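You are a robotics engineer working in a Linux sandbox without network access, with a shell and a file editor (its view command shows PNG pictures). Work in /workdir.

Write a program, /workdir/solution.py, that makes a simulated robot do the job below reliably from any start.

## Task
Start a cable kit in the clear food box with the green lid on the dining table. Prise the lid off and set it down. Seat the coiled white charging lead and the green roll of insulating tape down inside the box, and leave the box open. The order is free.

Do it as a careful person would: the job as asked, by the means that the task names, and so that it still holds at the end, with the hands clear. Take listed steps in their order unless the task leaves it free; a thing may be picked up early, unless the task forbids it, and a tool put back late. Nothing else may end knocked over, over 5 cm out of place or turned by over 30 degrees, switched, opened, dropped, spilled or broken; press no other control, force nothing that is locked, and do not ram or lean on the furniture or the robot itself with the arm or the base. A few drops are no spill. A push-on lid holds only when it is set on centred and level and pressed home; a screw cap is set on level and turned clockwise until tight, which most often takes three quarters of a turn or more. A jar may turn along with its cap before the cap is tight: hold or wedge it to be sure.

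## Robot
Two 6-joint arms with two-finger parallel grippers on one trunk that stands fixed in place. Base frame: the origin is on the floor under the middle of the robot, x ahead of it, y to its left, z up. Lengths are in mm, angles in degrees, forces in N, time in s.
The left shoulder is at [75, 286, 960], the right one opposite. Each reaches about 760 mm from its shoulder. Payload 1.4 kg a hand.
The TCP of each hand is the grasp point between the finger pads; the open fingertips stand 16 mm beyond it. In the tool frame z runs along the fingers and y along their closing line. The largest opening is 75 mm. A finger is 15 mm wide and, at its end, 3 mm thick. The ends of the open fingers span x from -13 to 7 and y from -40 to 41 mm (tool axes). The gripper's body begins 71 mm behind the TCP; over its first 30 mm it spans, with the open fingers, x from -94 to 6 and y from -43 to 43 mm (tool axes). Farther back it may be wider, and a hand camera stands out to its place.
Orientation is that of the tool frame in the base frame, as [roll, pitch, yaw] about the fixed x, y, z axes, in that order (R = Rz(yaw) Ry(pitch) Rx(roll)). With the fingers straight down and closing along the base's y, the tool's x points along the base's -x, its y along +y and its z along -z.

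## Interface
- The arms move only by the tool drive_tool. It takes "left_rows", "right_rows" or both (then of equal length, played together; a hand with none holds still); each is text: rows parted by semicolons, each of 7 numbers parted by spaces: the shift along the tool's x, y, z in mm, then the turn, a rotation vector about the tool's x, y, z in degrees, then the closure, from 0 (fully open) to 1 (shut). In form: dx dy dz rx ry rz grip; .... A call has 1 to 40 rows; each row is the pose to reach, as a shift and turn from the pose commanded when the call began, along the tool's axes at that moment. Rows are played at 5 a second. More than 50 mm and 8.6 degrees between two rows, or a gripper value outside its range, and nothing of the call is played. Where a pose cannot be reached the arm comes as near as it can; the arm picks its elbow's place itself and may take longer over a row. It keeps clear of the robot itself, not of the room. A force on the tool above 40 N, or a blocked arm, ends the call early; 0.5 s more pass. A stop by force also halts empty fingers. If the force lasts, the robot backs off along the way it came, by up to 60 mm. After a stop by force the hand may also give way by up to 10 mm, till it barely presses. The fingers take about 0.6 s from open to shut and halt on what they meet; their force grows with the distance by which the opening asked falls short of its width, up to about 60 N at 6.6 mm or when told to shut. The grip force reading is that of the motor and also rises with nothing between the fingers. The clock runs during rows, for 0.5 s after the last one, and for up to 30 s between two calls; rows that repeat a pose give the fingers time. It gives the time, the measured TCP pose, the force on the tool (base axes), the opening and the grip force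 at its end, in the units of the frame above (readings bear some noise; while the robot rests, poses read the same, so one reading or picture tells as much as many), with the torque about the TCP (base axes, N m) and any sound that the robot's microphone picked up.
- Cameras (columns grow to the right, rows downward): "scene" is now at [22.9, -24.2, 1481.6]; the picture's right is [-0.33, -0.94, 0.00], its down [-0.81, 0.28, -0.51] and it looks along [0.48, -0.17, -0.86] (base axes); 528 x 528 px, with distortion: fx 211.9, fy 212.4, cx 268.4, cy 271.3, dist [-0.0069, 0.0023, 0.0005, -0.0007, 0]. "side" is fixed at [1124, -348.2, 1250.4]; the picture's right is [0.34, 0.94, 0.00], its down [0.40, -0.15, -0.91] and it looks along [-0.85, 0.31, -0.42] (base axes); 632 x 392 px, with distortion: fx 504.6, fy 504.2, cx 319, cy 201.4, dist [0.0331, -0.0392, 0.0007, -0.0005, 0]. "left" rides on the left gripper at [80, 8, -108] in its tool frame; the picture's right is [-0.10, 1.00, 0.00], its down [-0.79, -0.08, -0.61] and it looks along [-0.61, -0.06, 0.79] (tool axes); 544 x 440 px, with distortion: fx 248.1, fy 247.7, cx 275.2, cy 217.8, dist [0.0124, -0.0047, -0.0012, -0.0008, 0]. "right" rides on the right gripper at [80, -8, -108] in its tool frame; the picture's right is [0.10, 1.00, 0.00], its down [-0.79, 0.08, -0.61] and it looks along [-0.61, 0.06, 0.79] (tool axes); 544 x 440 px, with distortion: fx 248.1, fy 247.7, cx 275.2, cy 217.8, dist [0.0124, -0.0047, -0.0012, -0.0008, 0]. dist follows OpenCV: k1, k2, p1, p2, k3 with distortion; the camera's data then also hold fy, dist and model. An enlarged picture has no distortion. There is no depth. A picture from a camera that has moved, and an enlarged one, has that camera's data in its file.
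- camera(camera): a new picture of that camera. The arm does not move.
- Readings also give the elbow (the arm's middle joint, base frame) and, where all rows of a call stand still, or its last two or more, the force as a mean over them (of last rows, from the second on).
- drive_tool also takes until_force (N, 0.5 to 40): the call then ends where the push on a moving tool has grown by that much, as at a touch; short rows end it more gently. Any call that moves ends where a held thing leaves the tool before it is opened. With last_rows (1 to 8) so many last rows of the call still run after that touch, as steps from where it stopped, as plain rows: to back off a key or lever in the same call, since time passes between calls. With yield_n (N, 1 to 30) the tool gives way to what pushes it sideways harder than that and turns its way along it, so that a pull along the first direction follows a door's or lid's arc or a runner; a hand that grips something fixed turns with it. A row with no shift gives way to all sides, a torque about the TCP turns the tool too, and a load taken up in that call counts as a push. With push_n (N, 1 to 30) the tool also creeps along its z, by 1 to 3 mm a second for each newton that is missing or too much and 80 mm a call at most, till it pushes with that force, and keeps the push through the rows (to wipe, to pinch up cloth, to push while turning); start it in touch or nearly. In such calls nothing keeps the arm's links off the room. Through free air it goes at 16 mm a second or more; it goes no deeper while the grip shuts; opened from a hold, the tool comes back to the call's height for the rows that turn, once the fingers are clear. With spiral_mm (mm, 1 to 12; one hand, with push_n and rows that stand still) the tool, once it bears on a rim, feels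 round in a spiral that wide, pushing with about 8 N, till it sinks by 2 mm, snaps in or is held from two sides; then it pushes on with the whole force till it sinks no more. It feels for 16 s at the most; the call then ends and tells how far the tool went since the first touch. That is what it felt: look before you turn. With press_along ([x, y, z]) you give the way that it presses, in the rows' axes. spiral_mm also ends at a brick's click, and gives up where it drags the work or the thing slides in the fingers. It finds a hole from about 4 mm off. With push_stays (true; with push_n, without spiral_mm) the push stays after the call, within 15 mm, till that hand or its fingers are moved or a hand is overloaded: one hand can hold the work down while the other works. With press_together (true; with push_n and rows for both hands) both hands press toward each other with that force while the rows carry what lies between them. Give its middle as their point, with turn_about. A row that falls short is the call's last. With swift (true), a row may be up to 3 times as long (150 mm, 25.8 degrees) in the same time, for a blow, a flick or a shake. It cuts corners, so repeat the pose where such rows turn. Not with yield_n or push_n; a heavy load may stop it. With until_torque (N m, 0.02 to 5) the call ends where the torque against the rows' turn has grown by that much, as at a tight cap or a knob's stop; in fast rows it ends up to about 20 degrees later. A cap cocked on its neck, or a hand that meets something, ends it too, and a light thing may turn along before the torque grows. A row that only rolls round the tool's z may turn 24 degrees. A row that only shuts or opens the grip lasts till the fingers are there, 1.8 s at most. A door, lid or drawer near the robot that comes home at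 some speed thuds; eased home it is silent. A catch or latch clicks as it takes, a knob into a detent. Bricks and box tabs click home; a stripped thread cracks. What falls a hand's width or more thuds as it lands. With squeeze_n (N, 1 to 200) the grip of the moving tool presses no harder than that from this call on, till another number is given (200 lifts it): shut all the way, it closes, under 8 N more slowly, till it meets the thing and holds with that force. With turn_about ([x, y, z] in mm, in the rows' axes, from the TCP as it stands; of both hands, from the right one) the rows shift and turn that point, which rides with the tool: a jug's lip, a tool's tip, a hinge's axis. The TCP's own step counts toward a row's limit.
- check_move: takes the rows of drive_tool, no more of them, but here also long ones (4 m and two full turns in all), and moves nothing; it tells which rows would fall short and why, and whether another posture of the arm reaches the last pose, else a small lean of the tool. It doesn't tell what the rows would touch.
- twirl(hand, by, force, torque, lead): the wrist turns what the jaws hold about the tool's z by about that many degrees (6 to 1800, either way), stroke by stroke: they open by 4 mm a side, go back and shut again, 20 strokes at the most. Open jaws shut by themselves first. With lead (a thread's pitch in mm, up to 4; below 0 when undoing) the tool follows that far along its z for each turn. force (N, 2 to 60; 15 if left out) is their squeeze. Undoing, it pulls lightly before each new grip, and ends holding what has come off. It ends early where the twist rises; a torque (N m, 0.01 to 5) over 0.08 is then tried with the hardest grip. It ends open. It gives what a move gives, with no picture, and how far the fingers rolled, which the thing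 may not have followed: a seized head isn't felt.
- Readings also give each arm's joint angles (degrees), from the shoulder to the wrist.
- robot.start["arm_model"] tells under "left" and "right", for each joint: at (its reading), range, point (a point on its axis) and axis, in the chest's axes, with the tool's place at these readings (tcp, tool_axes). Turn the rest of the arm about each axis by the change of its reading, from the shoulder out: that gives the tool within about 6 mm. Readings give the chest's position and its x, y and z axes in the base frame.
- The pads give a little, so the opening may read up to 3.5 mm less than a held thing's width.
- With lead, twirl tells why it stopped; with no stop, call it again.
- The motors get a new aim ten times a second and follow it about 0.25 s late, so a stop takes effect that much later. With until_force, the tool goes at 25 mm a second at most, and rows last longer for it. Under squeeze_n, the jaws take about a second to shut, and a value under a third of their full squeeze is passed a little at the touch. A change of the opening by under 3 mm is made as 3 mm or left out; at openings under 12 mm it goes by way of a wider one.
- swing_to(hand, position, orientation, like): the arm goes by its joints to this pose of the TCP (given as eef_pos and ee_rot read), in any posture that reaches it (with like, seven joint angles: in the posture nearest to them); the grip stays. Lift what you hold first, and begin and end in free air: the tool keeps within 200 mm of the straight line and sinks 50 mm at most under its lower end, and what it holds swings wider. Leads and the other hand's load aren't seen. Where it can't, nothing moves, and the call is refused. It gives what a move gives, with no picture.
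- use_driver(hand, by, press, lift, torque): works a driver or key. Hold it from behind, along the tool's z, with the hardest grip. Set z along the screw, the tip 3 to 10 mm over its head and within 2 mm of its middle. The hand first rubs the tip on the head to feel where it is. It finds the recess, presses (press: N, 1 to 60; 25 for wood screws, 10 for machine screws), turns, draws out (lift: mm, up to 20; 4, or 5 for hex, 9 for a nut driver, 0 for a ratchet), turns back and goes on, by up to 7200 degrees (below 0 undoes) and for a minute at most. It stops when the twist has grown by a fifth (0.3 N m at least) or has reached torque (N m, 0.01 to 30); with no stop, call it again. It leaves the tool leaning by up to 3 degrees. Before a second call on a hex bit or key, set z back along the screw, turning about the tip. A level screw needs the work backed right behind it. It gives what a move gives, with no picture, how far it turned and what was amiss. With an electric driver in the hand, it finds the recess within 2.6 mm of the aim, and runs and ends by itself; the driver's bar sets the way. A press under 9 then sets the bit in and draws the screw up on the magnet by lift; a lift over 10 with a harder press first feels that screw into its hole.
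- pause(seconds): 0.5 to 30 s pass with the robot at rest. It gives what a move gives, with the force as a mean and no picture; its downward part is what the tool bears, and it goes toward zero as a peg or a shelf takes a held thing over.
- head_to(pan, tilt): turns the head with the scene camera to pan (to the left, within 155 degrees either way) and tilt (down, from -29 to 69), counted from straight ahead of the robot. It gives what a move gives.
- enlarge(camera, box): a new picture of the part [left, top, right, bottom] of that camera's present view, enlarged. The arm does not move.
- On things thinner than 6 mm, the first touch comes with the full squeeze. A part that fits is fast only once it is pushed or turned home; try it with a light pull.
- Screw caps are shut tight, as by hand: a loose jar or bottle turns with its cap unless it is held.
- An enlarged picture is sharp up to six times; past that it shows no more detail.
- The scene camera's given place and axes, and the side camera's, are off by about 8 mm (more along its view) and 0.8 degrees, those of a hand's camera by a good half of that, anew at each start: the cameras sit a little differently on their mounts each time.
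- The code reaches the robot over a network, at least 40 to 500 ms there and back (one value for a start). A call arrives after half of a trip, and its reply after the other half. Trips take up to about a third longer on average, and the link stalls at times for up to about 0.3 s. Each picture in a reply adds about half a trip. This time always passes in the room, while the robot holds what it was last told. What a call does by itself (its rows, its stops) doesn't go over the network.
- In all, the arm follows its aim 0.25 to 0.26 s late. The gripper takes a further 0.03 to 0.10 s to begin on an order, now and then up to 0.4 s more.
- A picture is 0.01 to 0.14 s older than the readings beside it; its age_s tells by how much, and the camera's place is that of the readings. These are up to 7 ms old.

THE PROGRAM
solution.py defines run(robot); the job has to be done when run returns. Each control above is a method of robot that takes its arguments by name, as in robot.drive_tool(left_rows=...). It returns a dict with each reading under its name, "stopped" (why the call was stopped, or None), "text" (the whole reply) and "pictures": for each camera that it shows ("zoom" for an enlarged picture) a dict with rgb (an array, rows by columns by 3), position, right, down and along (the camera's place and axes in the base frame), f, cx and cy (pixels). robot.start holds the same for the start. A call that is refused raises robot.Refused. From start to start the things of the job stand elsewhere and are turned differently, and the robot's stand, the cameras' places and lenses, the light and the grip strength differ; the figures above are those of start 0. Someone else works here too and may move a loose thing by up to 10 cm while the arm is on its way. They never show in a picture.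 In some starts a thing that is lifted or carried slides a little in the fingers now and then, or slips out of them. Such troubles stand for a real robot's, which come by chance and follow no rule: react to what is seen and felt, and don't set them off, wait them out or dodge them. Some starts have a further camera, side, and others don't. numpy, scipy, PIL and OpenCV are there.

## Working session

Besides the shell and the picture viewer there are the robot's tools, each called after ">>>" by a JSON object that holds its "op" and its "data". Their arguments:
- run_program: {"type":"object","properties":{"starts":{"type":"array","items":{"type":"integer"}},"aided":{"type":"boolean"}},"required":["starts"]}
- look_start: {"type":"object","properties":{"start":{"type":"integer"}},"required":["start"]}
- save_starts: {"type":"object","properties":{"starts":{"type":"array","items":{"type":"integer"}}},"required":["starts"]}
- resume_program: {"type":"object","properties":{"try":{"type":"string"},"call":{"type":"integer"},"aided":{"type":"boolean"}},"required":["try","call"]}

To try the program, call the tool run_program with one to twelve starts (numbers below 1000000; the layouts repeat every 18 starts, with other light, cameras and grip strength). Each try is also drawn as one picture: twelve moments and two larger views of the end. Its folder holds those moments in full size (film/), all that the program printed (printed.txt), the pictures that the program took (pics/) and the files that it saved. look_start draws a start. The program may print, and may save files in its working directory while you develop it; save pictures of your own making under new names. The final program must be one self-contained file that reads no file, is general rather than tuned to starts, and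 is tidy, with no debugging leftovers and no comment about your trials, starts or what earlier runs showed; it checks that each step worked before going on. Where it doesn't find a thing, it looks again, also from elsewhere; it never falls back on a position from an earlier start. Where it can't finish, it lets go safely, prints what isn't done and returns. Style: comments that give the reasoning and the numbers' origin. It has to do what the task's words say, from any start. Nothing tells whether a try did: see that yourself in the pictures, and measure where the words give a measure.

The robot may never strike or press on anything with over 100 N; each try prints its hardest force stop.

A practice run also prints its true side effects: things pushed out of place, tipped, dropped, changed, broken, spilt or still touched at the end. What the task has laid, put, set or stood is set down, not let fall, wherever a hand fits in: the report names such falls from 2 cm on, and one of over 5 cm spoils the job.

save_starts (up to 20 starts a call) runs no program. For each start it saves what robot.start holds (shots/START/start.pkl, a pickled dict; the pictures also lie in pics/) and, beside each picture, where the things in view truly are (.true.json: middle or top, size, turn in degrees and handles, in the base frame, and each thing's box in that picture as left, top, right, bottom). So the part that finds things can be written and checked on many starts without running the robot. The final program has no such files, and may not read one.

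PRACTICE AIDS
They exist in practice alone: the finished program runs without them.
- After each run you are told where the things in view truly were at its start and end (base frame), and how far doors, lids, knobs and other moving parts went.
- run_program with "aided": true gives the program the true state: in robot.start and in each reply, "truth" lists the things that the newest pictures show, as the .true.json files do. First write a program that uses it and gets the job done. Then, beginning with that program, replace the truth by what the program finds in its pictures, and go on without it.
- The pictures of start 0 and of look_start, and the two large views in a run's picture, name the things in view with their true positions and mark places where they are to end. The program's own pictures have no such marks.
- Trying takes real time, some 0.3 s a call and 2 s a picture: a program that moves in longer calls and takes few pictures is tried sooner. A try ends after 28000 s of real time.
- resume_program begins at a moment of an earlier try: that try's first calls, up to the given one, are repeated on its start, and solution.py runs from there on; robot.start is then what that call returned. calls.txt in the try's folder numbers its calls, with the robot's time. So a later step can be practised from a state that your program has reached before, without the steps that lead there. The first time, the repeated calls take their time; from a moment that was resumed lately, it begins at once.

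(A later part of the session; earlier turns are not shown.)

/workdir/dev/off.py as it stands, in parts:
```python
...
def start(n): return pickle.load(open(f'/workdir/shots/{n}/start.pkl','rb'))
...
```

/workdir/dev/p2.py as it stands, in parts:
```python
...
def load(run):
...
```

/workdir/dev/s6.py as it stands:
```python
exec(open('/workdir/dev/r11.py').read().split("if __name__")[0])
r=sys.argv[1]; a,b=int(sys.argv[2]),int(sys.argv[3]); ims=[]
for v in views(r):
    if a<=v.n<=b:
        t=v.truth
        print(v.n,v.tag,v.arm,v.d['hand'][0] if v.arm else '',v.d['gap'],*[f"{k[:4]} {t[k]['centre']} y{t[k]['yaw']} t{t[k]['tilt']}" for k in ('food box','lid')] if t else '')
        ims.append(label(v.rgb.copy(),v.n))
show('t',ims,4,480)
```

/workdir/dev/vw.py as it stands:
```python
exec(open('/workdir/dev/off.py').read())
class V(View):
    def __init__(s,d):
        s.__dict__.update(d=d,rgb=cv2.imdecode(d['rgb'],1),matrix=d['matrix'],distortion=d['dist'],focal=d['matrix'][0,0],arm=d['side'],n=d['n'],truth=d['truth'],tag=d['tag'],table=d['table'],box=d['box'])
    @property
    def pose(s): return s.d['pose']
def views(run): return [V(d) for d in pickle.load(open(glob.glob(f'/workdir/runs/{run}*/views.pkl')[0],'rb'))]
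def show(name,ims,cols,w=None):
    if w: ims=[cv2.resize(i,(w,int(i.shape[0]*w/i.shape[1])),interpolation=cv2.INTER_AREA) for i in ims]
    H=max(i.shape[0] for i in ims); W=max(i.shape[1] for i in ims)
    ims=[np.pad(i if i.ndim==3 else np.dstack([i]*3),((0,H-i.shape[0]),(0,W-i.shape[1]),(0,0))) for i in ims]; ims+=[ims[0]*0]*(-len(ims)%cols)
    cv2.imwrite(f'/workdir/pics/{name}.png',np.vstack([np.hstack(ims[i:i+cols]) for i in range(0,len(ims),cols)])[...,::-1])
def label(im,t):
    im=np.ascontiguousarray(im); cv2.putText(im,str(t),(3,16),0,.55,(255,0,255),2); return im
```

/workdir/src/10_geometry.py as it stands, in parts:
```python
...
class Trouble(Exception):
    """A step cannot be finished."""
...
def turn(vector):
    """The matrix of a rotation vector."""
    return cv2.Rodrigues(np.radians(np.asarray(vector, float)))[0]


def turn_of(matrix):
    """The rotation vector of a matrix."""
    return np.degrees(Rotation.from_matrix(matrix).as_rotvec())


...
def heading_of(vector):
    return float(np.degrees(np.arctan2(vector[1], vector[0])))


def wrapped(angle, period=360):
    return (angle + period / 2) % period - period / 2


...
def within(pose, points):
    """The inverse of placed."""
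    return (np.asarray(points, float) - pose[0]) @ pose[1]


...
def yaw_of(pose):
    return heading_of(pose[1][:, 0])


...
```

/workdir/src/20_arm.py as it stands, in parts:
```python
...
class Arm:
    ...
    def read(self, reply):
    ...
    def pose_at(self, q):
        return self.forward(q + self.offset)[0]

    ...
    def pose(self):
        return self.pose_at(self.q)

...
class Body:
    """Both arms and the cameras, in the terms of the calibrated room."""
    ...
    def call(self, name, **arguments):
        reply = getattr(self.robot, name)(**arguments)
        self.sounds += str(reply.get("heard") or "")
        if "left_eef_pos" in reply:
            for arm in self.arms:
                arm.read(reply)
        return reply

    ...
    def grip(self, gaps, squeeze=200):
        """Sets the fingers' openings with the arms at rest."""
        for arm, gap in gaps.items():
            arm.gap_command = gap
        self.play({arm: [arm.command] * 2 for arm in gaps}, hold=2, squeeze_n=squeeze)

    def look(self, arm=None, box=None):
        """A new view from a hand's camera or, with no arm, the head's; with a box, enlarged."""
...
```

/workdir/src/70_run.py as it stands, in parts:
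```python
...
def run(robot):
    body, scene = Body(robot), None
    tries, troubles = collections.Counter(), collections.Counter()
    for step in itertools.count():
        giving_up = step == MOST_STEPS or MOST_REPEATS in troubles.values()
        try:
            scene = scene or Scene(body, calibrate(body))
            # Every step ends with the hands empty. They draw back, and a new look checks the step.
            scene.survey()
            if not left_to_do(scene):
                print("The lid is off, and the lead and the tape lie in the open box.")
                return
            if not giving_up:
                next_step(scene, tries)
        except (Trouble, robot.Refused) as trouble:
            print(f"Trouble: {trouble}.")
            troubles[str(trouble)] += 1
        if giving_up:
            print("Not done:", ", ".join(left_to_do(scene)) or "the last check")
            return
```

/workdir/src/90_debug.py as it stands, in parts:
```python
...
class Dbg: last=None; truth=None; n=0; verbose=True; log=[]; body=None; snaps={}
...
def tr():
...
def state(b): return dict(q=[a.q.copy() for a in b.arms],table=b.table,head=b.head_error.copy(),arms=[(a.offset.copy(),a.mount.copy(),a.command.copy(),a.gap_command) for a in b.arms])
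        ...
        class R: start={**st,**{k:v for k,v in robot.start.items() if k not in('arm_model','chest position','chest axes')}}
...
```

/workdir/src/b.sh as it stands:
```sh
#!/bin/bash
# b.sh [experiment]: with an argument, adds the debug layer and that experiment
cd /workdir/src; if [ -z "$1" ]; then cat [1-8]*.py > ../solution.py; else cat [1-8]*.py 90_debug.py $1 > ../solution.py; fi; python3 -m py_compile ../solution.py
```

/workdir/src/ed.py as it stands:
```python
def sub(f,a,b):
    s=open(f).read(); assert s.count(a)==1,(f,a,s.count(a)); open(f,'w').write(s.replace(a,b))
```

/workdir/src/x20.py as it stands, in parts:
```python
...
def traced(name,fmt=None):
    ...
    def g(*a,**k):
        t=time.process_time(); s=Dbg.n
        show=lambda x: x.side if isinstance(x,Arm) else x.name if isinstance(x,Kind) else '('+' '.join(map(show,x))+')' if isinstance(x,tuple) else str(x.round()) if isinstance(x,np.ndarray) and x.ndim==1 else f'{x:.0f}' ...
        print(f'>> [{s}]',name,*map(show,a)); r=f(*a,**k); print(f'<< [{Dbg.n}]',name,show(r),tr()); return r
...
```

```bash
cd /workdir/src; python3 - <<'EOF'
from ed import sub
sub('20_arm.py','''        reply = getattr(self.robot, name)(**arguments)
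''','''        try:
            reply = getattr(self.robot, name)(**arguments)
        except self.robot.Refused as refusal:
            raise Trouble(f"the robot refused a call ({refusal})") from refusal
''')
sub('70_run.py','except (Trouble, robot.Refused) as trouble:','except Trouble as trouble:')
sub('x20.py',"x.side if isinstance(x,Arm)","x.side if isinstance(x,Arm)")
EOF
cp x20.py x32.py; cat >> x32.py <<'EOF'

_run2=run; _go=Body.go; _lip=lid_in_plan; _B=Body
FAULT={}
def lid_in_plan(view,middle,reach): return None if FAULT.get('blind') and not view.arm else _lip(view,middle,reach)
def go(self,targets,speed=30,exact=False):
    f=sys._getframe(1); who=f.f_code.co_name; key=None
    if who=='take_lid_off' and speed==6: key='lidlift'
    if who=='lay_lid' and speed==15: key='lidcarry'
    if who=='lower_into_box': key=f.f_locals['kind'].name
    part=FAULT.pop(key,None)
    if part:
        (arm,pose),=targets.items(); p,R=arm.pose
        _go(self,{arm:(p+(pose[0]-p)*part,turn(turn_of(pose[1]@R.T)*part)@R)},speed)
        self.grip({arm:min(75,arm.gap+25)}); self.grip({arm:0}); self.look(); print('FORCED RELEASE',key,arm.gap,tr())
    return _go(self,targets,speed,exact)
Body.go=go
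def run(robot):
    c=[t for t in robot.start['truth'] if t['name']=='coiled charging lead'][0]['centre'][0]
    FAULT.update({471:dict(blind=1),647:dict(lidlift=0.8,lead=1.0),512:dict(lidcarry=0.35,tape=0.5),534:dict(lead=0.6,tape=1.0)}[round(c)]); print(FAULT)
    _run2(robot)
EOF
./b.sh x32.py
```

```text
(no output)
```

>>> {"op": "run_program", "data": {"starts": [3,4,5,6], "aided": true}}

```text
start 3: the program ran to its end; ended at 405 s after 256 calls; force stops 0; side effects: none; picture: runs/074_start3/film.png
truly, at the start (base frame, mm): food box middle [530.0, -50.0, 795.0], turned 0.0 degrees; coiled charging lead middle [471.0, -281.0, 771.0], turned -86.0 degrees; insulating tape middle [579.0, 76.0, 769.0], turned 140.0 degrees; lid middle [530.0, -50.0, 828.0], turned 0.0 degrees
truly, at the end (base frame, mm): food box middle [534.0, -41.0, 795.0], turned 1.0 degrees; coiled charging lead middle [561.0, -42.0, 775.0], turned -32.0 degrees; food box top [534.0, -41.0, 764.0], turned 1.0 degrees; insulating tape middle [488.0, -18.0, 773.0], turned -150.0 degrees; lid middle [654.0, -221.0, 765.0], turned -28.0 degrees
truly, parts that move: salt mill top turns from 0 (shut) to 360 (open) degrees: 0 at the start, 0 to 0 on the way, 0 at the end; pepper mill top turns from 0 (shut) to 360 (open) degrees: 0 at the start, 0 to 0 on the way, 0 at the end; wallet flap turns from 0 (shut) to 175 (open) degrees: -0 at the start, -0 to -0 on the way, -0 at the end
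{'blind': 1}
box [530, -50, 795] y0 t0 | lid [530, -50, 828] y0 t0 | coil [471, -281, 771] y-86 t0 | tape [579, 76, 769] y140 t0
adjust 13 [528.2 -55.  833.9] -0.7 worst 1.91 [-0.2  1.3 -1.2  2.5 -0.4 -0.7] [-0.5  0.3  0.1  1.6  0.6 -2.6] [-0. -0. -0.  0. -0.  0.] [-5.4 -0.8  2.6] [-1.8 10.3 -0.5] 0.9s
[38] SEEN lid [530 -56 834] -0 box [530 -56 830] -0 lead [ 466 -279  783] 5 tape [579  77 780] 0
>> [38] prise  ([530. -56. 834.] ) left (51 19)
[56] l [473.   17.9 820.2] F[-5 13  3] g24 ; r [ 512.6 -135.4  817.4] F[  5 -11   2] g66  pop box [536, -51, 797] y3 t3 | lid [535, -52, 833] y2 t4
<< [59] prise 1 
[79] SEEN lid [491 -55 834] -87 box [491 -55 830] -87 lead [ 466 -279  783] 5 tape [579  77 780] 0
>> [79] take_lid_off  left 90 ([ -6.  -3. 101.] ) ([511. 225. 830.] -60)
Trouble: the lid is not in the hand.
[101] SEEN lid [529 -56 834] 2 box [529 -56 830] 2 lead [ 466 -279  783] 5 tape [579  77 780] 0
>> [101] take_lid_off  right 86 ([ 3.  3. 77.] ) ([ 649. -236.  830.] 60)
<< [128] take_lid_off  
[152] SEEN lid [ 644 -226  770] -29 box [529 -43 830] 3 lead [ 466 -279  783] 5 tape [579  77 780] 0
>> [152] pack  lead (35 right [551. -42. 787.] [559. -49. 787.] 60 68 0) 5 68
<< [182] pack  
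[206] SEEN lid [ 644 -225  770] -29 box [535 -43 830] 2 lead [564 -47 787] 72 tape [579  77 780] 0
>> [206] pack  tape (35 left [494. -28. 784.] [486. -21. 784.] 0 68 22) -75 68
<< [241] pack  
   fit 256 tape 0.53 [-1.5  0.3  0. ]
   fit 256 tape 0.47 [-7.2  4.3  0. ]
[256] SEEN lid [ 655 -224  770] -30 box [531 -39 830] 1 lead [560 -43 787] 66 tape [480 -11 784] 0
The lid is off, and the lead and the tape lie in the open box.

start 4: the program ran to its end; ended at 543 s after 338 calls; force stops 0; side effects: none; picture: runs/074_start4/film.png
truly, at the start (base frame, mm): food box middle [530.0, 50.0, 795.0], turned 0.0 degrees; coiled charging lead middle [647.0, -231.0, 771.0], turned -40.0 degrees; insulating tape middle [500.0, 252.0, 769.0], turned -52.0 degrees; lid middle [530.0, 50.0, 828.0], turned 0.0 degrees
truly, at the end (base frame, mm): food box middle [554.0, -16.0, 795.0], turned 1.0 degrees; coiled charging lead middle [581.0, -7.0, 775.0], turned -7.0 degrees; food box top [554.0, -16.0, 764.0], turned 1.0 degrees; insulating tape middle [500.0, 252.0, 769.0], turned -52.0 degrees; lid middle [528.0, -127.0, 801.0], turned -4.0 degrees
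truly, parts that move: salt mill top turns from 0 (shut) to 360 (open) degrees: 0 at the start, 0 to 0 on the way, 0 at the end; pepper mill top turns from 0 (shut) to 360 (open) degrees: 0 at the start, 0 to 0 on the way, 0 at the end; wallet flap turns from 0 (shut) to 175 (open) degrees: -0 at the start, -0 to -0 on the way, -0 at the end
rise  ([535.  50. 837.] ) right (51 19)
[51] l [516.6 129.6 820.6] F[-1 11  2] g66 ; r [480.  -26.2 822.8] F[ -5 -13   2] g24  pop box [535, 51, 795] y-3 t0 | lid [534, 50, 835] y-3 t5
<< [54] prise 1 
[60] SEEN lid [538  51 837] -3 box [538  51 833] -3 lead [ 650 -231  786] 50 tape [507 254 783] -0
>> [60] take_lid_off  left 78 ([ 3. -3. 78.] ) ([678. 211. 833.] -60)
FORCED RELEASE lidlift 7.8 
[78] l [520.2 131.4 880.5] F[0 0 0] g0 stopped in row 3 (left hand): the held thing left the tool; the commanded pose is now the measured one  lid [543, -64, 801] y1 t33
Trouble: an arm met something on its way.
[94] SEEN lid [565 -38 773] 2 box [535  46 833] -2 lead [ 650 -231  786] 50 tape [507 254 783] 0
>> [94] pack  lead (31 right [551.  51. 790.] [571.  55. 790.] 75 52 0) 50 52
FORCED RELEASE lead 0.0 
Trouble: the lead is not in the hand.
   fit 133 lead 0.38 [ 3.3 -2.1  0. ]
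[135] SEEN lid [547 -62 837] 3 box [547 -62 833] 3 lead [569  56 786] 75 tape [507 254 783] 0
>> [135] take_lid_off  right 78 ([ 3.  3. 78.] ) ([ 547. -242.  833.] 60)
Trouble: the lid is not in the hand.
[163] SEEN lid [540 -65 837] 3 box [540 -65 833] 3 lead [569  56 786] 75 tape [507 254 783] -0
>> [163] take_lid_off  left 90 ([-3. -3. 76.] ) ([740.  35. 833.] -40)
Trouble: the lid is not in the hand.
[193] SEEN lid [550 -78 837] 5 box [550 -78 833] 5 lead [581  33 786] 79 tape [507 254 783] 0
>> [193] take_lid_off  right 74 ([ 5.  3. 79.] ) ([ 550. -258.  833.] 60)
Trouble: the lid is not in the hand.
[222] SEEN lid [544 -81 837] 4 box [544 -81 833] 4 lead [581  33 786] 80 tape [507 254 783] -0
>> [222] take_lid_off  left 90 ([-5. -3. 76.] ) ([704. 159. 833.] -60)
Trouble: the lid is not in the hand.
[251] SEEN lid [ 535 -105  837] -3 box [ 535 -105  833] -3 lead [588  13 786] 76 tape [507 254 783] 0
>> [251] take_lid_off  right 78 ([-5.  3. 78.] ) ([ 535. -285.  833.] 60)
Trouble: the lid is not in the hand.
[277] SEEN lid [ 533 -103  837] -3 box [ 533 -103  833] -3 lead [588  13 786] 76 tape [507 254 783] -0
>> [277] take_lid_off  right 78 ([-5.  3. 78.] ) ([ 533. -283.  833.] 60)
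Trouble: the lid is not where it was seen.
[298] SEEN lid [533 -98 837] -2 box [533 -98 833] -2 lead [588  13 786] 76 tape [507 254 783] -0
>> [298] take_lid_off  left 90 ([ 3. -3. 76.] ) ([653. 182. 833.] -60)
Trouble: the lid is not in the hand.
[338] SEEN lid [ 523 -137  837] -3 box [ 523 -137  833] -3 lead [590  -2 786] 78 tape [507 254 783] 0
Not done: take the lid off, seat the lead, seat the tape

start 5: the program ran to its end; ended at 1249 s after 610 calls; force stops 0; side effects: insulating tape on the floor; picture: runs/074_start5/film.png
truly, at the start (base frame, mm): food box middle [530.0, 50.0, 795.0], turned 0.0 degrees; coiled charging lead middle [512.0, -82.0, 771.0], turned 33.0 degrees; insulating tape middle [505.0, 199.0, 769.0], turned 36.0 degrees; lid middle [530.0, 50.0, 828.0], turned 0.0 degrees
truly, at the end (base frame, mm): food box middle [538.0, 40.0, 795.0], turned 9.0 degrees; coiled charging lead middle [567.0, 51.0, 775.0], turned -4.0 degrees; food box top [538.0, 40.0, 764.0], turned 9.0 degrees; insulating tape middle [274.0, 47.0, 9.0], turned -123.0 degrees
truly, parts that move: salt mill top turns from 0 (shut) to 360 (open) degrees: 0 at the start, 0 to 0 on the way, 0 at the end; pepper mill top turns from 0 (shut) to 360 (open) degrees: 0 at the start, 0 to 0 on the way, 0 at the end; wallet flap turns from 0 (shut) to 175 (open) degrees: -0 at the start, -0 to -0 on the way, -0 at the end
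8. -3. 76.] ) ([718. 166. 832.] -60)
FORCED RELEASE lidcarry 0.0 
Trouble: the lid is not in the hand.
[165] SEEN lid [726 152 772] -81 box [533  41 832] 6 lead [514 -86 785] -67 tape [535 193 782] -0
>> [165] pack  lead (29 right [554.  39. 789.] [566.  32. 789.] 0 60 0) 113 60
Trouble: a finger came down on the lead.
[192] SEEN lid [742 169 772] -79 box [533  41 832] 6 lead [508 -88 785] -68 tape [535 193 782] -0
>> [192] pack  lead (29 right [554.  39. 789.] [566.  32. 789.] 0 60 0) 112 60
Trouble: a finger came down on the lead.
Trouble: the green lid is nowhere to be seen.
Trouble: the green lid is nowhere to be seen.
Trouble: the green lid is nowhere to be seen.
Trouble: the green lid is nowhere to be seen.
Trouble: the green lid is nowhere to be seen.
[319] SEEN lid [722 148 772] -81 box [533  41 832] 6 lead [505 -89 785] -68 tape [535 193 782] 0
>> [319] pack  lead (29 right [550.  51. 789.] [570.  53. 789.] 75 52 0) 112 52
<< [356] pack  
[368] SEEN lid [755 150 772] -81 box [538  39 832] 7 lead [571  50 789] 77 tape [535 193 782] -0
>> [368] pack  tape (35 left [499.  22. 786.] [491.  21. 786.] -30 68 -22) -30 68
[387] l [516.6 132.9 864.2] F[-2  1 -1] g0  thud tape [274, 47, 9] y-123 t0
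FORCED RELEASE tape 0.0 
Trouble: the tape is not in the hand.
   fit 406 tape 0.41 [13.3  4.4  0.1]
   fit 406 tape 0.33 [ 0.9 -2.9  0. ]
   fit 408 tape 0.50 [-2.7  0.2  0.1]
Trouble: the tape is nowhere to be seen.
   fit 436 tape 0.38 [13.1  4.3  0.1]
   fit 436 tape 0.35 [ 2.3 -3.   0. ]
   fit 438 tape 0.43 [-2.3 -1.2  0.1]
   fit 441 tape 0.33 [ 0.9 -0.8  0. ]
Trouble: the tape is nowhere to be seen.
   fit 469 tape 0.38 [12.9  4.4  0.1]
   fit 469 tape 0.33 [ 1.7 -3.   0. ]
   fit 471 tape 0.48 [-2.1  0.9  0.1]
Trouble: the tape is nowhere to be seen.
   fit 499 tape 0.38 [13.1  4.1  0.1]
   fit 499 tape 0.36 [ 2. -3.  0.]
   fit 501 tape 0.53 [-2.4  0.9  0.1]
Trouble: the tape is nowhere to be seen.
   fit 529 tape 0.40 [13.1  4.1  0.1]
   fit 529 tape 0.33 [ 4.6 -2.9  0. ]
   fit 531 tape 0.53 [-1.7  0.5  0. ]
   fit 534 tape 0.33 [ 2.  -1.1  0. ]
Trouble: the tape is nowhere to be seen.
   fit 559 tape 0.48 [16.9  3.8  0.1]
   fit 559 tape 0.23 [ 1.5 -5.8  0. ]
   fit 561 tape 0.44 [-2.2 -0.4  0.1]
   fit 564 tape 0.32 [-0.2 -2.3  0. ]
Trouble: the tape is nowhere to be seen.
   fit 592 tape 0.40 [12.9  4.1  0.1]
   fit 592 tape 0.35 [ 1.5 -3.   0. ]
   fit 594 tape 0.49 [-1.9 -0.7  0.1]
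Trouble: the tape is nowhere to be seen.
Not done: seat the tape

start 6: the program ran to its end; ended at 265 s after 179 calls; force stops 0; side effects: none; picture: runs/074_start6/film.png
truly, at the start (base frame, mm): food box middle [530.0, 50.0, 795.0], turned 0.0 degrees; coiled charging lead middle [534.0, -101.0, 771.0], turned 180.0 degrees; insulating tape middle [482.0, 187.0, 769.0], turned -99.0 degrees; lid middle [530.0, 50.0, 828.0], turned 0.0 degrees
truly, at the end (base frame, mm): food box middle [529.0, 41.0, 795.0], turned -5.0 degrees; coiled charging lead middle [509.0, 31.0, 775.0], turned -127.0 degrees; food box top [529.0, 41.0, 764.0], turned -5.0 degrees; insulating tape middle [571.0, 61.0, 773.0], turned -104.0 degrees; lid middle [655.0, 220.0, 765.0], turned 27.0 degrees
truly, parts that move: salt mill top turns from 0 (shut) to 360 (open) degrees: 0 at the start, 0 to 0 on the way, 0 at the end; pepper mill top turns from 0 (shut) to 360 (open) degrees: 0 at the start, 0 to 0 on the way, 0 at the end; wallet flap turns from 0 (shut) to 175 (open) degrees: -0 at the start, -0 to -0 on the way, -0 at the end
{'lead': 0.6, 'tape': 1.0}
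box [530, 50, 795] y0 t0 | lid [530, 50, 828] y0 t0 | coil [534, -101, 771] y180 t0 | tape [482, 187, 769] y-99 t0
adjust 13 [525.5  53.1 834.7] 0.1 worst 1.62 [-1.   0.6 -0.3  2.9  0.1  0.6] [-1.   0.9 -0.2  2.2 -2.4 -0.9] [  0.3   3.8 -10.4   0.1   0.2  -0.3] [-7.   3.2  6.8] [-2.2 -3.2 -0.4] 0.8s
[34] SEEN lid [526  53 835] 0 box [526  53 831] 0 lead [530 -97 784] 86 tape [478 191 781] -0
>> [34] prise  ([526.  53. 835.] ) right (51 19)
[56] l [508.1 129.1 818.9] F[ 0 12  3] g66 ; r [468.5 -20.1 822.1] F[ -3 -16   3] g24  pop box [534, 48, 797] y-4 t2 | lid [533, 49, 833] y-3 t3
<< [59] prise 1 
[65] SEEN lid [526  52 835] -3 box [526  52 831] -3 lead [530 -97 784] 86 tape [478 191 781] -0
>> [65] take_lid_off  left 86 ([ 4. -3. 77.] ) ([646. 232. 831.] -60)
<< [95] take_lid_off  
[102] SEEN lid [652 224 771] 27 box [523  45 831] -4 lead [530 -97 784] 86 tape [478 191 781] -0
>> [102] pack  lead (33 right [539.  47. 788.] [559.  42. 788.] 60 60 0) 86 60
Trouble: the lead is not where it was seen.
[116] SEEN lid [652 224 771] 27 box [523  45 831] -4 lead [464 -88 784] 88 tape [478 191 781] 0
>> [116] pack  lead (35 left [545.  41. 788.] [554.  48. 788.] -60 68 0) -92 68
FORCED RELEASE lead 0.0 
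Trouble: the lead is not in the hand.
[149] SEEN lid [652 224 771] 27 box [523  44 831] -4 lead [504  36 788] -40 tape [478 191 781] -0
>> [149] pack  tape (27 left [564.  57. 785.] [573.  64. 785.] 0 68 22) 0 68
FORCED RELEASE tape 0.0 
Trouble: the tape is not in the hand.
[179] SEEN lid [652 224 771] 27 box [523  44 831] -4 lead [505  37 788] -43 tape [566  65 785] 0
The lid is off, and the lead and the tape lie in the open box.
```

```bash
cd /workdir; head -40 runs/074_start5/printed.txt | cut -c1-220; python3 dev/s6.py 074_start5 165 185; sed -n '165,190p' runs/074_start5/calls.txt | cut -c1-200
```

```text
{'lidcarry': 0.35, 'tape': 0.5}
box [530, 50, 795] y0 t0 | lid [530, 50, 828] y0 t0 | coil [512, -82, 771] y33 t0 | tape [505, 199, 769] y36 t0
adjust 13 [532.5  44.9 836. ] -0.4 worst 1.94 [-2.   0.  -0.1  0.9 -4.9  1.8] [-0.9  0.9 -0.4  3.1  1.   1.5] [0.3 1.9 6.2 0.3 0.5 0.1] [-6.6  2.6  6. ] [-8.9  0.2  3.8] 1.0s
[34] SEEN lid [533  45 836] -0 box [533  45 832] -0 lead [514 -87 785] -66 tape [509 195 782] 0
>> [34] slide  tape [544. 195. 782.] (left -15 68 0 0)
<< [48] slide  
[54] SEEN lid [533  45 836] -0 box [533  45 832] -0 lead [514 -87 785] -67 tape [535 193 782] -0
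>> [54] prise  ([533.  45. 836.] ) left (51 19)
<< [88] prise 0 
Trouble: the lid's seal has not given.
[94] SEEN lid [535  46 836] 3 box [535  46 832] 3 lead [514 -87 785] -67 tape [535 193 782] -0
>> [94] prise  ([535.  46. 836.] ) left (56 25)
[118] l [472.3 110.2 819.9] F[-4 18  0] g10 ; r [522.7 -32.  819.7] F[  2 -17   2] g66  pop box [537, 48, 796] y7 t2 | lid [537, 48, 831] y6 t3
<< [121] prise 1 
[127] SEEN lid [538  46 836] 6 box [538  46 832] 6 lead [514 -87 785] -67 tape [535 193 782] -0
>> [127] take_lid_off  left 90 ([-8. -3. 76.] ) ([718. 166. 832.] -60)
FORCED RELEASE lidcarry 0.0 
Trouble: the lid is not in the hand.
[165] SEEN lid [726 152 772] -81 box [533  41 832] 6 lead [514 -86 785] -67 tape [535 193 782] -0
>> [165] pack  lead (29 right [554.  39. 789.] [566.  32. 789.] 0 60 0) 113 60
Trouble: a finger came down on the lead.
[192] SEEN lid [742 169 772] -79 box [533  41 832] 6 lead [508 -88 785] -68 tape [535 193 782] -0
>> [192] pack  lead (29 right [554.  39. 789.] [566.  32. 789.] 0 60 0) 112 60
Trouble: a finger came down on the lead.
Trouble: the green lid is nowhere to be seen.
Trouble: the green lid is nowhere to be seen.
Trouble: the green lid is nowhere to be seen.
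Trouble: the green lid is nowhere to be seen.
Trouble: the green lid is nowhere to be seen.
[319] SEEN lid [722 148 772] -81 box [533  41 832] 6 lead [505 -89 785] -68 tape [535 193 782] 0
>> [319] pack  lead (29 right [550.  51. 789.] [570.  53. 789.] 75 52 0) 112 52
<< [356] pack  
[368] SEEN lid [755 150 772] -81 box [538  39 832] 7 lead [571  50 789] 77 tape [535 193 782] -0
>> [368] pack  tape (35 left [499.  22. 786.] [491.  21. 786.] -30 68 -22) -30 68
[387] l [516.6 132.9 864.2] F[-2  1 -1] g0  thud tape [274, 47, 9] y-123 t0
FORCED RELEASE tape 0.0 
Trouble: the tape is not in the hand.
   fit 406 tape 0.41 [13.3  4.4  0.1]
   fit 406 tape 0.33 [ 0.9 -2.9  0. ]
   fit 408 tape 0.50 [-2.7  0.2  0.1]
165 views_for None  None food [533.0, 45.0, 795.0] y6.0 t0 lid [664.0, 86.0, 805.0] y13.0 t26
169 close_in right [514.7 -92.7 849.5] 74.9 food [533.0, 45.0, 795.0] y6.0 t0 lid [664.0, 86.0, 805.0] y13.0 t26
172 close_in right [510.2 -90.7 815.8] 74.9 food [533.0, 45.0, 795.0] y6.0 t0 lid [664.0, 86.0, 805.0] y13.0 t26
175 close_in right [504.2 -89.9 808.3] 74.9 food [533.0, 45.0, 795.0] y6.0 t0 lid [664.0, 86.0, 805.0] y13.0 t26
183 survey None  None food [533.0, 45.0, 795.0] y6.0 t0 lid [664.0, 86.0, 805.0] y13.0 t26
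185 side_views left [498.6  66.8 988.8] 26.1 food [533.0, 45.0, 795.0] y6.0 t0 lid [664.0, 86.0, 805.0] y13.0 t26
165 266.6 s enlarge
166 272.6 s drive_tool
167 274.6 s drive_tool
168 275.9 s drive_tool
169 276.2 s camera
170 278.2 s drive_tool
171 279.8 s drive_tool
172 280.1 s camera
173 281.7 s drive_tool
174 283.1 s drive_tool
175 283.4 s camera
176 285.0 s drive_tool
177 286.4 s drive_tool
178 288.6 s drive_tool
179 289.9 s drive_tool
180 291.3 s drive_tool
181 294.0 s drive_tool
182 297.8 s drive_tool
183 298.1 s camera
184 307.0 s drive_tool
185 307.2 s camera
186 310.8 s drive_tool
187 314.3 s drive_tool
188 314.5 s camera
189 318.1 s drive_tool
190 318.8 s enlarge
```

View /workdir/pics/t.png

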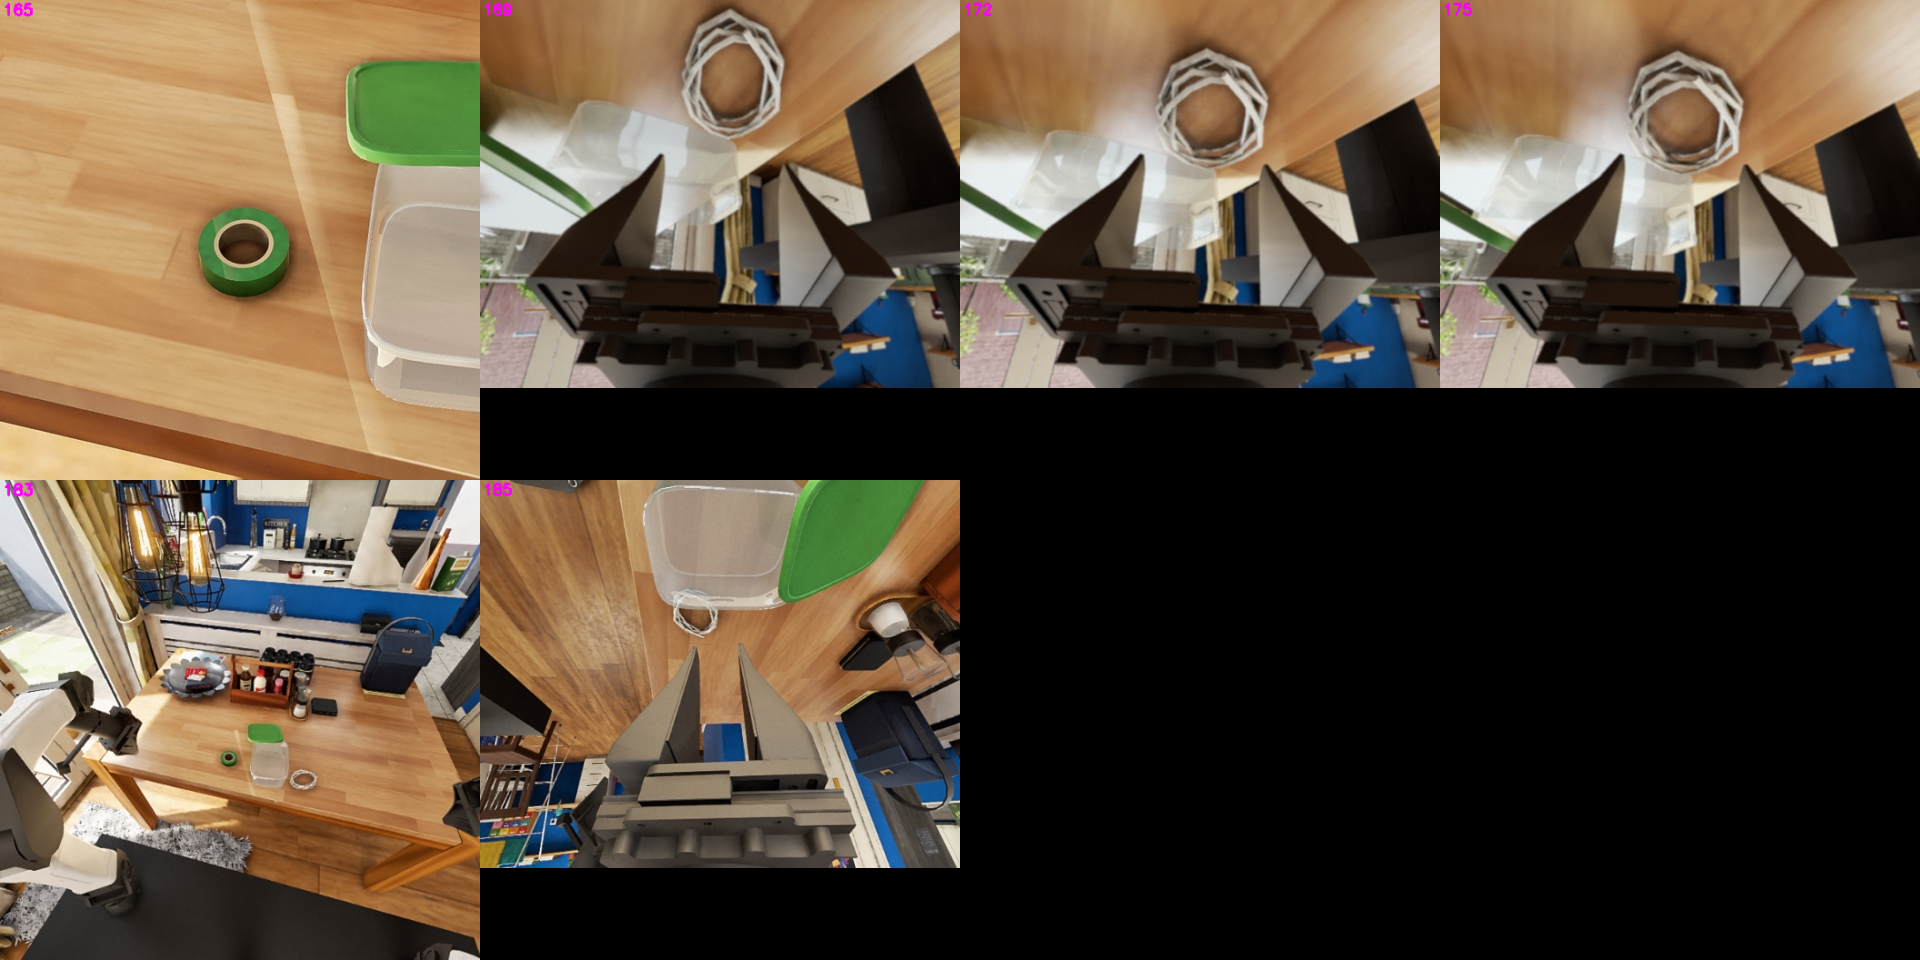

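```bash
cd /workdir; cat > dev/q4.py <<'EOF'
exec(open('/workdir/dev/r11.py').read().split("if __name__")[0])
run=sys.argv[1]; side=int(sys.argv[2]); st0,snaps=pickle.load(open(f'/workdir/runs/{run}/state.pkl','rb'))
class R: start=st0
body=Body(R); arm=body.arms[side]
fits=pickle.load(open(f'/workdir/runs/{run}/scenes.pkl','rb'))[1]
for n in eval(sys.argv[3]):
    if n in snaps:
        s=snaps[n]; arm.offset,_,c,g=s['arms'][side]; q=s['q'][side]; p=arm.pose_at(q)
        print(n,p[0],'h%.0f p%.0f'%(heading_of(p[1][:,2]),np.degrees(np.arcsin(-p[1][2,2]))),'cmd',arm.pose_at(c)[0],'q',q,g,*[f'FIT {f[3][0]} y{yaw_of(f[3]):.0f} s{f[4]:.2f}' for f in fits if f[0]==n])
EOF
python3 dev/q4.py 074_start5 1 "list(range(166,181))+list(range(193,208))+list(range(320,335))"
```

```text
166 [514.4 -91.4 903.5] h105 p60 cmd [516.2 -91.3 901.2] q [ 20.3  54.4  41.4  78.3  59.  -93.2] 75.0
167 [515.9 -90.7 857.4] h113 p60 cmd [516.  -92.1 852.4] q [ 20.3  61.3  38.9  78.2  59.  -94.9] 75.0
168 [514.7 -92.7 849.5] h114 p60 cmd [516.4 -92.5 850.7] q [ 20.2  61.8  39.7  77.8  59.  -95.4] 75.0
169 [514.7 -92.7 849.5] h114 p60 cmd [516.4 -92.5 850.7] q [ 20.2  61.8  39.7  77.8  59.  -95.4] 75.0 FIT [508.2 -85.6 783.6] y118 s0.82
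170 [509.9 -92.  814.8] h114 p60 cmd [511.8 -90.5 819.1] q [ 20.4  60.1  50.8  67.9  59.  -95.3] 75.0
171 [510.2 -90.7 815.8] h112 p60 cmd [512.  -89.4 821.6] q [ 20.6  59.3  52.2  66.5  59.  -94.6] 75.0
172 [510.2 -90.7 815.8] h112 p60 cmd [512.  -89.4 821.6] q [ 20.6  59.3  52.2  66.5  59.  -94.6] 75.0 FIT [503.1 -84.5 782. ] y124 s0.79
173 [504.2 -90.3 807.1] h113 p60 cmd [506.1 -88.6 813.1] q [ 21.   58.2  56.2  63.6  59.3 -94.3] 75.0
174 [504.2 -89.9 808.3] h113 p60 cmd [506.9 -88.  815.7] q [ 21.   58.   56.3  63.6  59.3 -94.2] 75.0
175 [504.2 -89.9 808.3] h113 p60 cmd [506.9 -88.  815.7] q [ 21.   58.   56.3  63.6  59.3 -94.2] 75.0 FIT [502.6 -84.8 781.6] y125 s0.80
176 [505.4 -89.7 808.5] h112 p60 cmd [507.4 -87.9 813.3] q [ 20.9  58.   56.4  63.2  59.1 -94.2] 75.0
177 [505.9 -89.6 808.4] h112 p60 cmd [506.8 -88.  811.3] q [ 20.9  58.   56.3  63.2  59.2 -94.2] 75.0
178 [510.1 -87.3 797.5] h110 p60 cmd [505.7 -88.1 784.8] q [ 20.9  58.5  57.9  59.8  58.9 -94.1] 75.0
179 [510.  -87.4 796.9] h110 p60 cmd [502.9 -89.3 777.4] q [ 20.9  58.8  57.5  60.1  58.8 -94.3] 75.0
180 [506.5 -87.6 795.4] h111 p59 cmd [500.  -90.6 770.1] q [ 20.9  58.8  58.   60.4  58.4 -94.2] 75.0
193 [509.7 -94.2 903.9] h107 p60 cmd [510.2 -93.2 901.2] q [ 20.1  53.5  43.2  78.4  58.8 -93.4] 75.0
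194 [510.3 -93.1 858.3] h112 p60 cmd [509.6 -92.6 852.3] q [ 20.3  57.8  45.4  74.8  58.9 -94.6] 75.0
195 [510.7 -92.3 856.6] h112 p60 cmd [509.5 -92.7 849.9] q [ 20.3  57.9  45.5  74.5  58.9 -94.6] 75.0
196 [510.7 -92.3 856.6] h112 p60 cmd [509.5 -92.7 849.9] q [ 20.3  57.9  45.5  74.5  58.9 -94.6] 75.0 FIT [500.6 -86.2 783.2] y116 s0.86
197 [498.9 -92.8 803.8] h115 p60 cmd [500.9 -91.9 810.9] q [ 20.9  58.4  56.5  64.5  59.5 -94.5] 75.0
198 [501.2 -92.  810.7] h114 p60 cmd [502.9 -91.  818.6] q [ 20.9  57.6  56.5  64.5  59.5 -94.5] 75.0
199 [501.2 -92.  810.7] h114 p60 cmd [502.9 -91.  818.6] q [ 20.9  57.6  56.5  64.5  59.5 -94.5] 75.0 FIT [496.6 -86.6 782. ] y123 s0.76
200 [497.4 -93.3 806.9] h113 p60 cmd [499.  -91.1 813.4] q [ 20.9  56.3  60.   62.   59.3 -94.1] 75.0
201 [498.6 -92.6 809.8] h112 p60 cmd [500.  -89.7 816.3] q [ 20.9  55.6  60.5  61.4  59.3 -94. ] 75.0
202 [498.6 -92.6 809.8] h112 p60 cmd [500.  -89.7 816.3] q [ 20.9  55.6  60.5  61.4  59.3 -94. ] 75.0 FIT [496.4 -86.2 781.7] y124 s0.79
203 [497.8 -90.7 808.9] h112 p60 cmd [499.8 -88.4 812.2] q [ 21.   55.6  60.8  61.   58.7 -93.7] 75.0
204 [497.7 -90.8 808.7] h112 p60 cmd [500.3 -88.8 810. ] q [ 21.   55.6  60.9  61.   58.7 -93.7] 75.0
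205 [503.5 -88.1 797.3] h110 p60 cmd [500.7 -89.4 782.8] q [ 21.   56.7  61.4  58.   58.8 -93.7] 75.0
206 [503.7 -88.5 796.5] h110 p60 cmd [498.1 -91.  775.4] q [ 21.   56.9  61.3  58.1  58.8 -93.7] 75.0
207 [503.3 -88.3 795.9] h110 p60 cmd [495.1 -92.5 768.1] q [ 21.   57.   61.2  58.2  58.7 -93.8] 75.0
320 [505.4 -93.5 901.1] h107 p53 cmd [507.2 -94.2 900.5] q [ 18.   52.7  46.8  77.   51.5 -95. ] 75.0
321 [508.9 -93.2 857.9] h111 p52 cmd [509.  -94.9 853.8] q [ 17.7  58.3  46.4  75.2  51.1 -97.7] 75.0
322 [508.  -94.4 853.9] h112 p52 cmd [507.6 -95.7 851.1] q [ 17.6  58.5  46.9  75.   51.  -97.9] 75.0
323 [508.  -94.4 853.9] h112 p52 cmd [507.6 -95.7 851.1] q [ 17.6  58.5  46.9  75.   51.  -97.9] 75.0 FIT [497.9 -90.1 783.5] y115 s0.80
324 [496.9 -96.5 807.7] h113 p52 cmd [499.1 -96.5 814.4] q [ 17.7  58.2  58.2  64.9  51.  -97.7] 75.0
325 [499.4 -95.3 815.1] h112 p52 cmd [501.4 -95.4 822. ] q [ 17.8  57.5  57.6  65.3  51.1 -97.7] 75.0
326 [499.4 -95.3 815.1] h112 p52 cmd [501.4 -95.4 822. ] q [ 17.8  57.5  57.6  65.3  51.1 -97.7] 75.0 FIT [494.  -88.6 782.6] y121 s0.68
327 [496.2 -94.7 809.4] h112 p52 cmd [497.2 -93.9 814.4] q [ 18.   56.8  60.2  63.1  51.1 -97. ] 75.0
328 [496.2 -94.7 809.4] h112 p52 cmd [497.2 -93.9 814.4] q [ 18.   56.8  60.2  63.1  51.1 -97. ] 75.0 FIT [493.  -87.1 781.9] y122 s0.80
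329 [494.1 -93.3 803. ] h112 p52 cmd [495.2 -91.6 808.2] q [ 18.2  56.8  61.8  61.4  51.1 -96.7] 75.0
330 [493.5 -92.  803.4] h112 p52 cmd [495.9 -90.7 810.2] q [ 18.4  56.8  61.8  61.3  51.1 -96.4] 75.0
331 [499.4 -90.2 793.8] h110 p52 cmd [497.2 -90.9 786.9] q [ 18.4  57.7  62.1  58.8  51.1 -96.7] 75.0
332 [496.2 -91.4 784.8] h111 p52 cmd [494.4 -92.1 779.4] q [ 18.4  58.2  63.4  57.6  51.2 -96.8] 75.0
333 [496.7 -91.6 782.1] h111 p52 cmd [494.4 -92.1 779.4] q [ 18.4  58.2  63.9  56.8  51.2 -97. ] 0
334 [490.9 -94.1 794.6] h113 p52 cmd [495.  -92.1 806.5] q [ 18.3  57.9  61.8  61.5  51.2 -97. ] 0
```

```bash
cd /workdir; cat > dev/q5.py <<'EOF'
exec(open('/workdir/dev/r11.py').read().split("if __name__")[0])
import os
for d in sorted(sum([glob.glob('/workdir/runs/'+a) for a in sys.argv[1:]],[])):
    st0,snaps=pickle.load(open(f'{d}/state.pkl','rb'))
    class R: start=st0
    body=Body(R); fits=pickle.load(open(f'{d}/scenes.pkl','rb'))[1]; L=pickle.load(open(d+'/views.pkl','rb'))
    for i,v in enumerate(L):
        if v['tag']=='close_in' and (i+1==len(L) or L[i+1]['tag']!='close_in') and v['gap']>60:
            f=[f for f in fits if f[0]==v['n']]
            if not f: continue
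            c=f[-1][3][0]; side=int(v['side']=='right'); arm=body.arms[side]; o=[]
            for n in range(v['n'],v['n']+10):
                if n not in snaps: break
                s=snaps[n]; arm.offset,_,cm,g=s['arms'][side]; p=arm.pose_at(s['q'][side])
                o.append(f"{within(p,c)[1]:+.1f}@{p[0][2]-c[2]:.0f}")
                if g==0: break
            print(os.path.basename(d)[2:],v['side'][0],'h%4.0f p%.0f dy%3.0f'%(heading_of(p[1][:,2]),np.degrees(np.arcsin(-p[1][2,2])),wrapped(yaw_of(f[-1][3])-heading_of(p[1][:,2]),180)),' '.join(o))
EOF
python3 dev/q5.py '06[147]*' '070*' '074*'
```

```text
1_start37 r h -53 p68 dy  9 -1.1@31 -2.0@32 -0.8@30 +0.4@25 -0.6@3 -0.3@1 +1.3@0
1_start38 r h  44 p68 dy-11 +0.1@33 +1.4@28 -0.4@24 +1.2@4 -0.4@-2 -0.7@-2
1_start39 r h   4 p68 dy -5 -0.1@30 +0.3@25 +1.0@2 +1.4@1
1_start40 r h  48 p52 dy -7 -1.2@29 -1.7@26 +1.5@25 +2.8@6 -0.7@-2 -0.6@-2
1_start42 l h -95 p68 dy  6 +2.3@22 -3.7@35 +1.8@19 +1.4@-3 +1.1@-3 +1.1@-3
4_start43 r h  -8 p68 dy -0 -2.6@31 -2.7@27 -0.5@24 +0.2@3 +0.4@3
4_start44 r h -50 p68 dy  8 +0.4@25 +0.5@25 -1.9@10 -0.5@3 -0.5@3
4_start45 r h -10 p68 dy  2 +0.5@28 +0.3@26 -0.2@4 +0.2@2 +0.2@1
4_start46 r h -48 p52 dy  9 -1.0@27 +0.4@24 +1.1@-1 +1.1@-1
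4_start47 r h   1 p68 dy-12 -0.8@30 +0.3@24 +0.2@23 +0.6@2 +0.3@1 +0.1@1
4_start48 r h  37 p68 dy -2 -0.5@29 -0.5@26 +0.5@2 +0.6@2
7_start49 r h  68 p60 dy 18 +0.2@29 -1.9@22 +1.2@27 +2.0@8 +1.4@2 +1.1@2
7_start50 r h -59 p68 dy  1 +1.4@27 -2.1@27 -2.4@26 +1.4@4 +1.4@0 -0.2@1
7_start51 r h -30 p52 dy 13 +0.1@31 +0.7@22 -1.9@6 -0.0@-3 -0.3@-3
7_start52 r h  54 p52 dy  8 +0.3@29 +0.6@28 +1.1@28 +0.8@25 +0.9@5 -1.6@-4 -1.0@-3
0_start41 r h 113 p52 dy 12 +1.0@28 -0.6@25 +4.9@10 +1.5@3 -0.2@1
0_start53 r h  29 p44 dy-15 -2.4@24 -0.6@25 -1.4@19 +0.9@5 -0.6@-5 -0.6@-5
0_start53 r h  27 p51 dy -4 -0.9@29 -0.3@22 -0.6@1 -0.2@3
0_start54 r h -64 p68 dy  7 +0.7@29 -0.2@27 +0.2@26 +0.5@2 +0.5@2
0_start55 r h -52 p68 dy 10 -1.0@31 +0.5@23 -0.3@3 +0.2@3
0_start56 r h  45 p68 dy-12 -0.9@30 +0.8@27 +0.5@26 +1.1@6 -1.1@-1 -0.9@-1
0_start71 r h  28 p44 dy -6 -1.3@25 -0.1@24 -0.3@19 +1.6@13 +0.6@-1 +0.7@-1
0_start71 r h  42 p52 dy-21 +0.9@30 -1.1@19 -1.1@22 +2.1@13 +1.6@4 -0.0@-2 -0.7@-1
4_start3 r h   5 p68 dy -3 -0.5@29 +0.4@24 +0.3@2 -0.1@-0 +0.2@-0
4_start4 r h  51 p52 dy-11 +0.5@26 +4.4@32 -1.1@19 +2.5@9 -1.4@-3 -0.6@-1
4_start5 r h  30 p55 dy-85 -0.5@27 +0.9@27 +1.4@27 +6.4@16 +6.2@15 +2.7@14 +15.3@147 +200.7@209 +200.7@209 +200.4@209
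4_start5 r h  30 p55 dy-86 -0.3@28 -0.4@27 -0.5@27 +6.2@16 +6.3@15 +5.9@14 +14.2@144 +201.1@212 +201.1@212 +200.9@212
4_start5 r h 111 p52 dy 11 +0.2@28 -1.4@21 -1.5@22 +5.0@12 +1.5@3 +1.8@0
4_start6 l h -91 p67 dy  5 -1.5@29 +2.5@17 -0.4@28 -0.6@4 +1.0@-5 +1.2@-4
```

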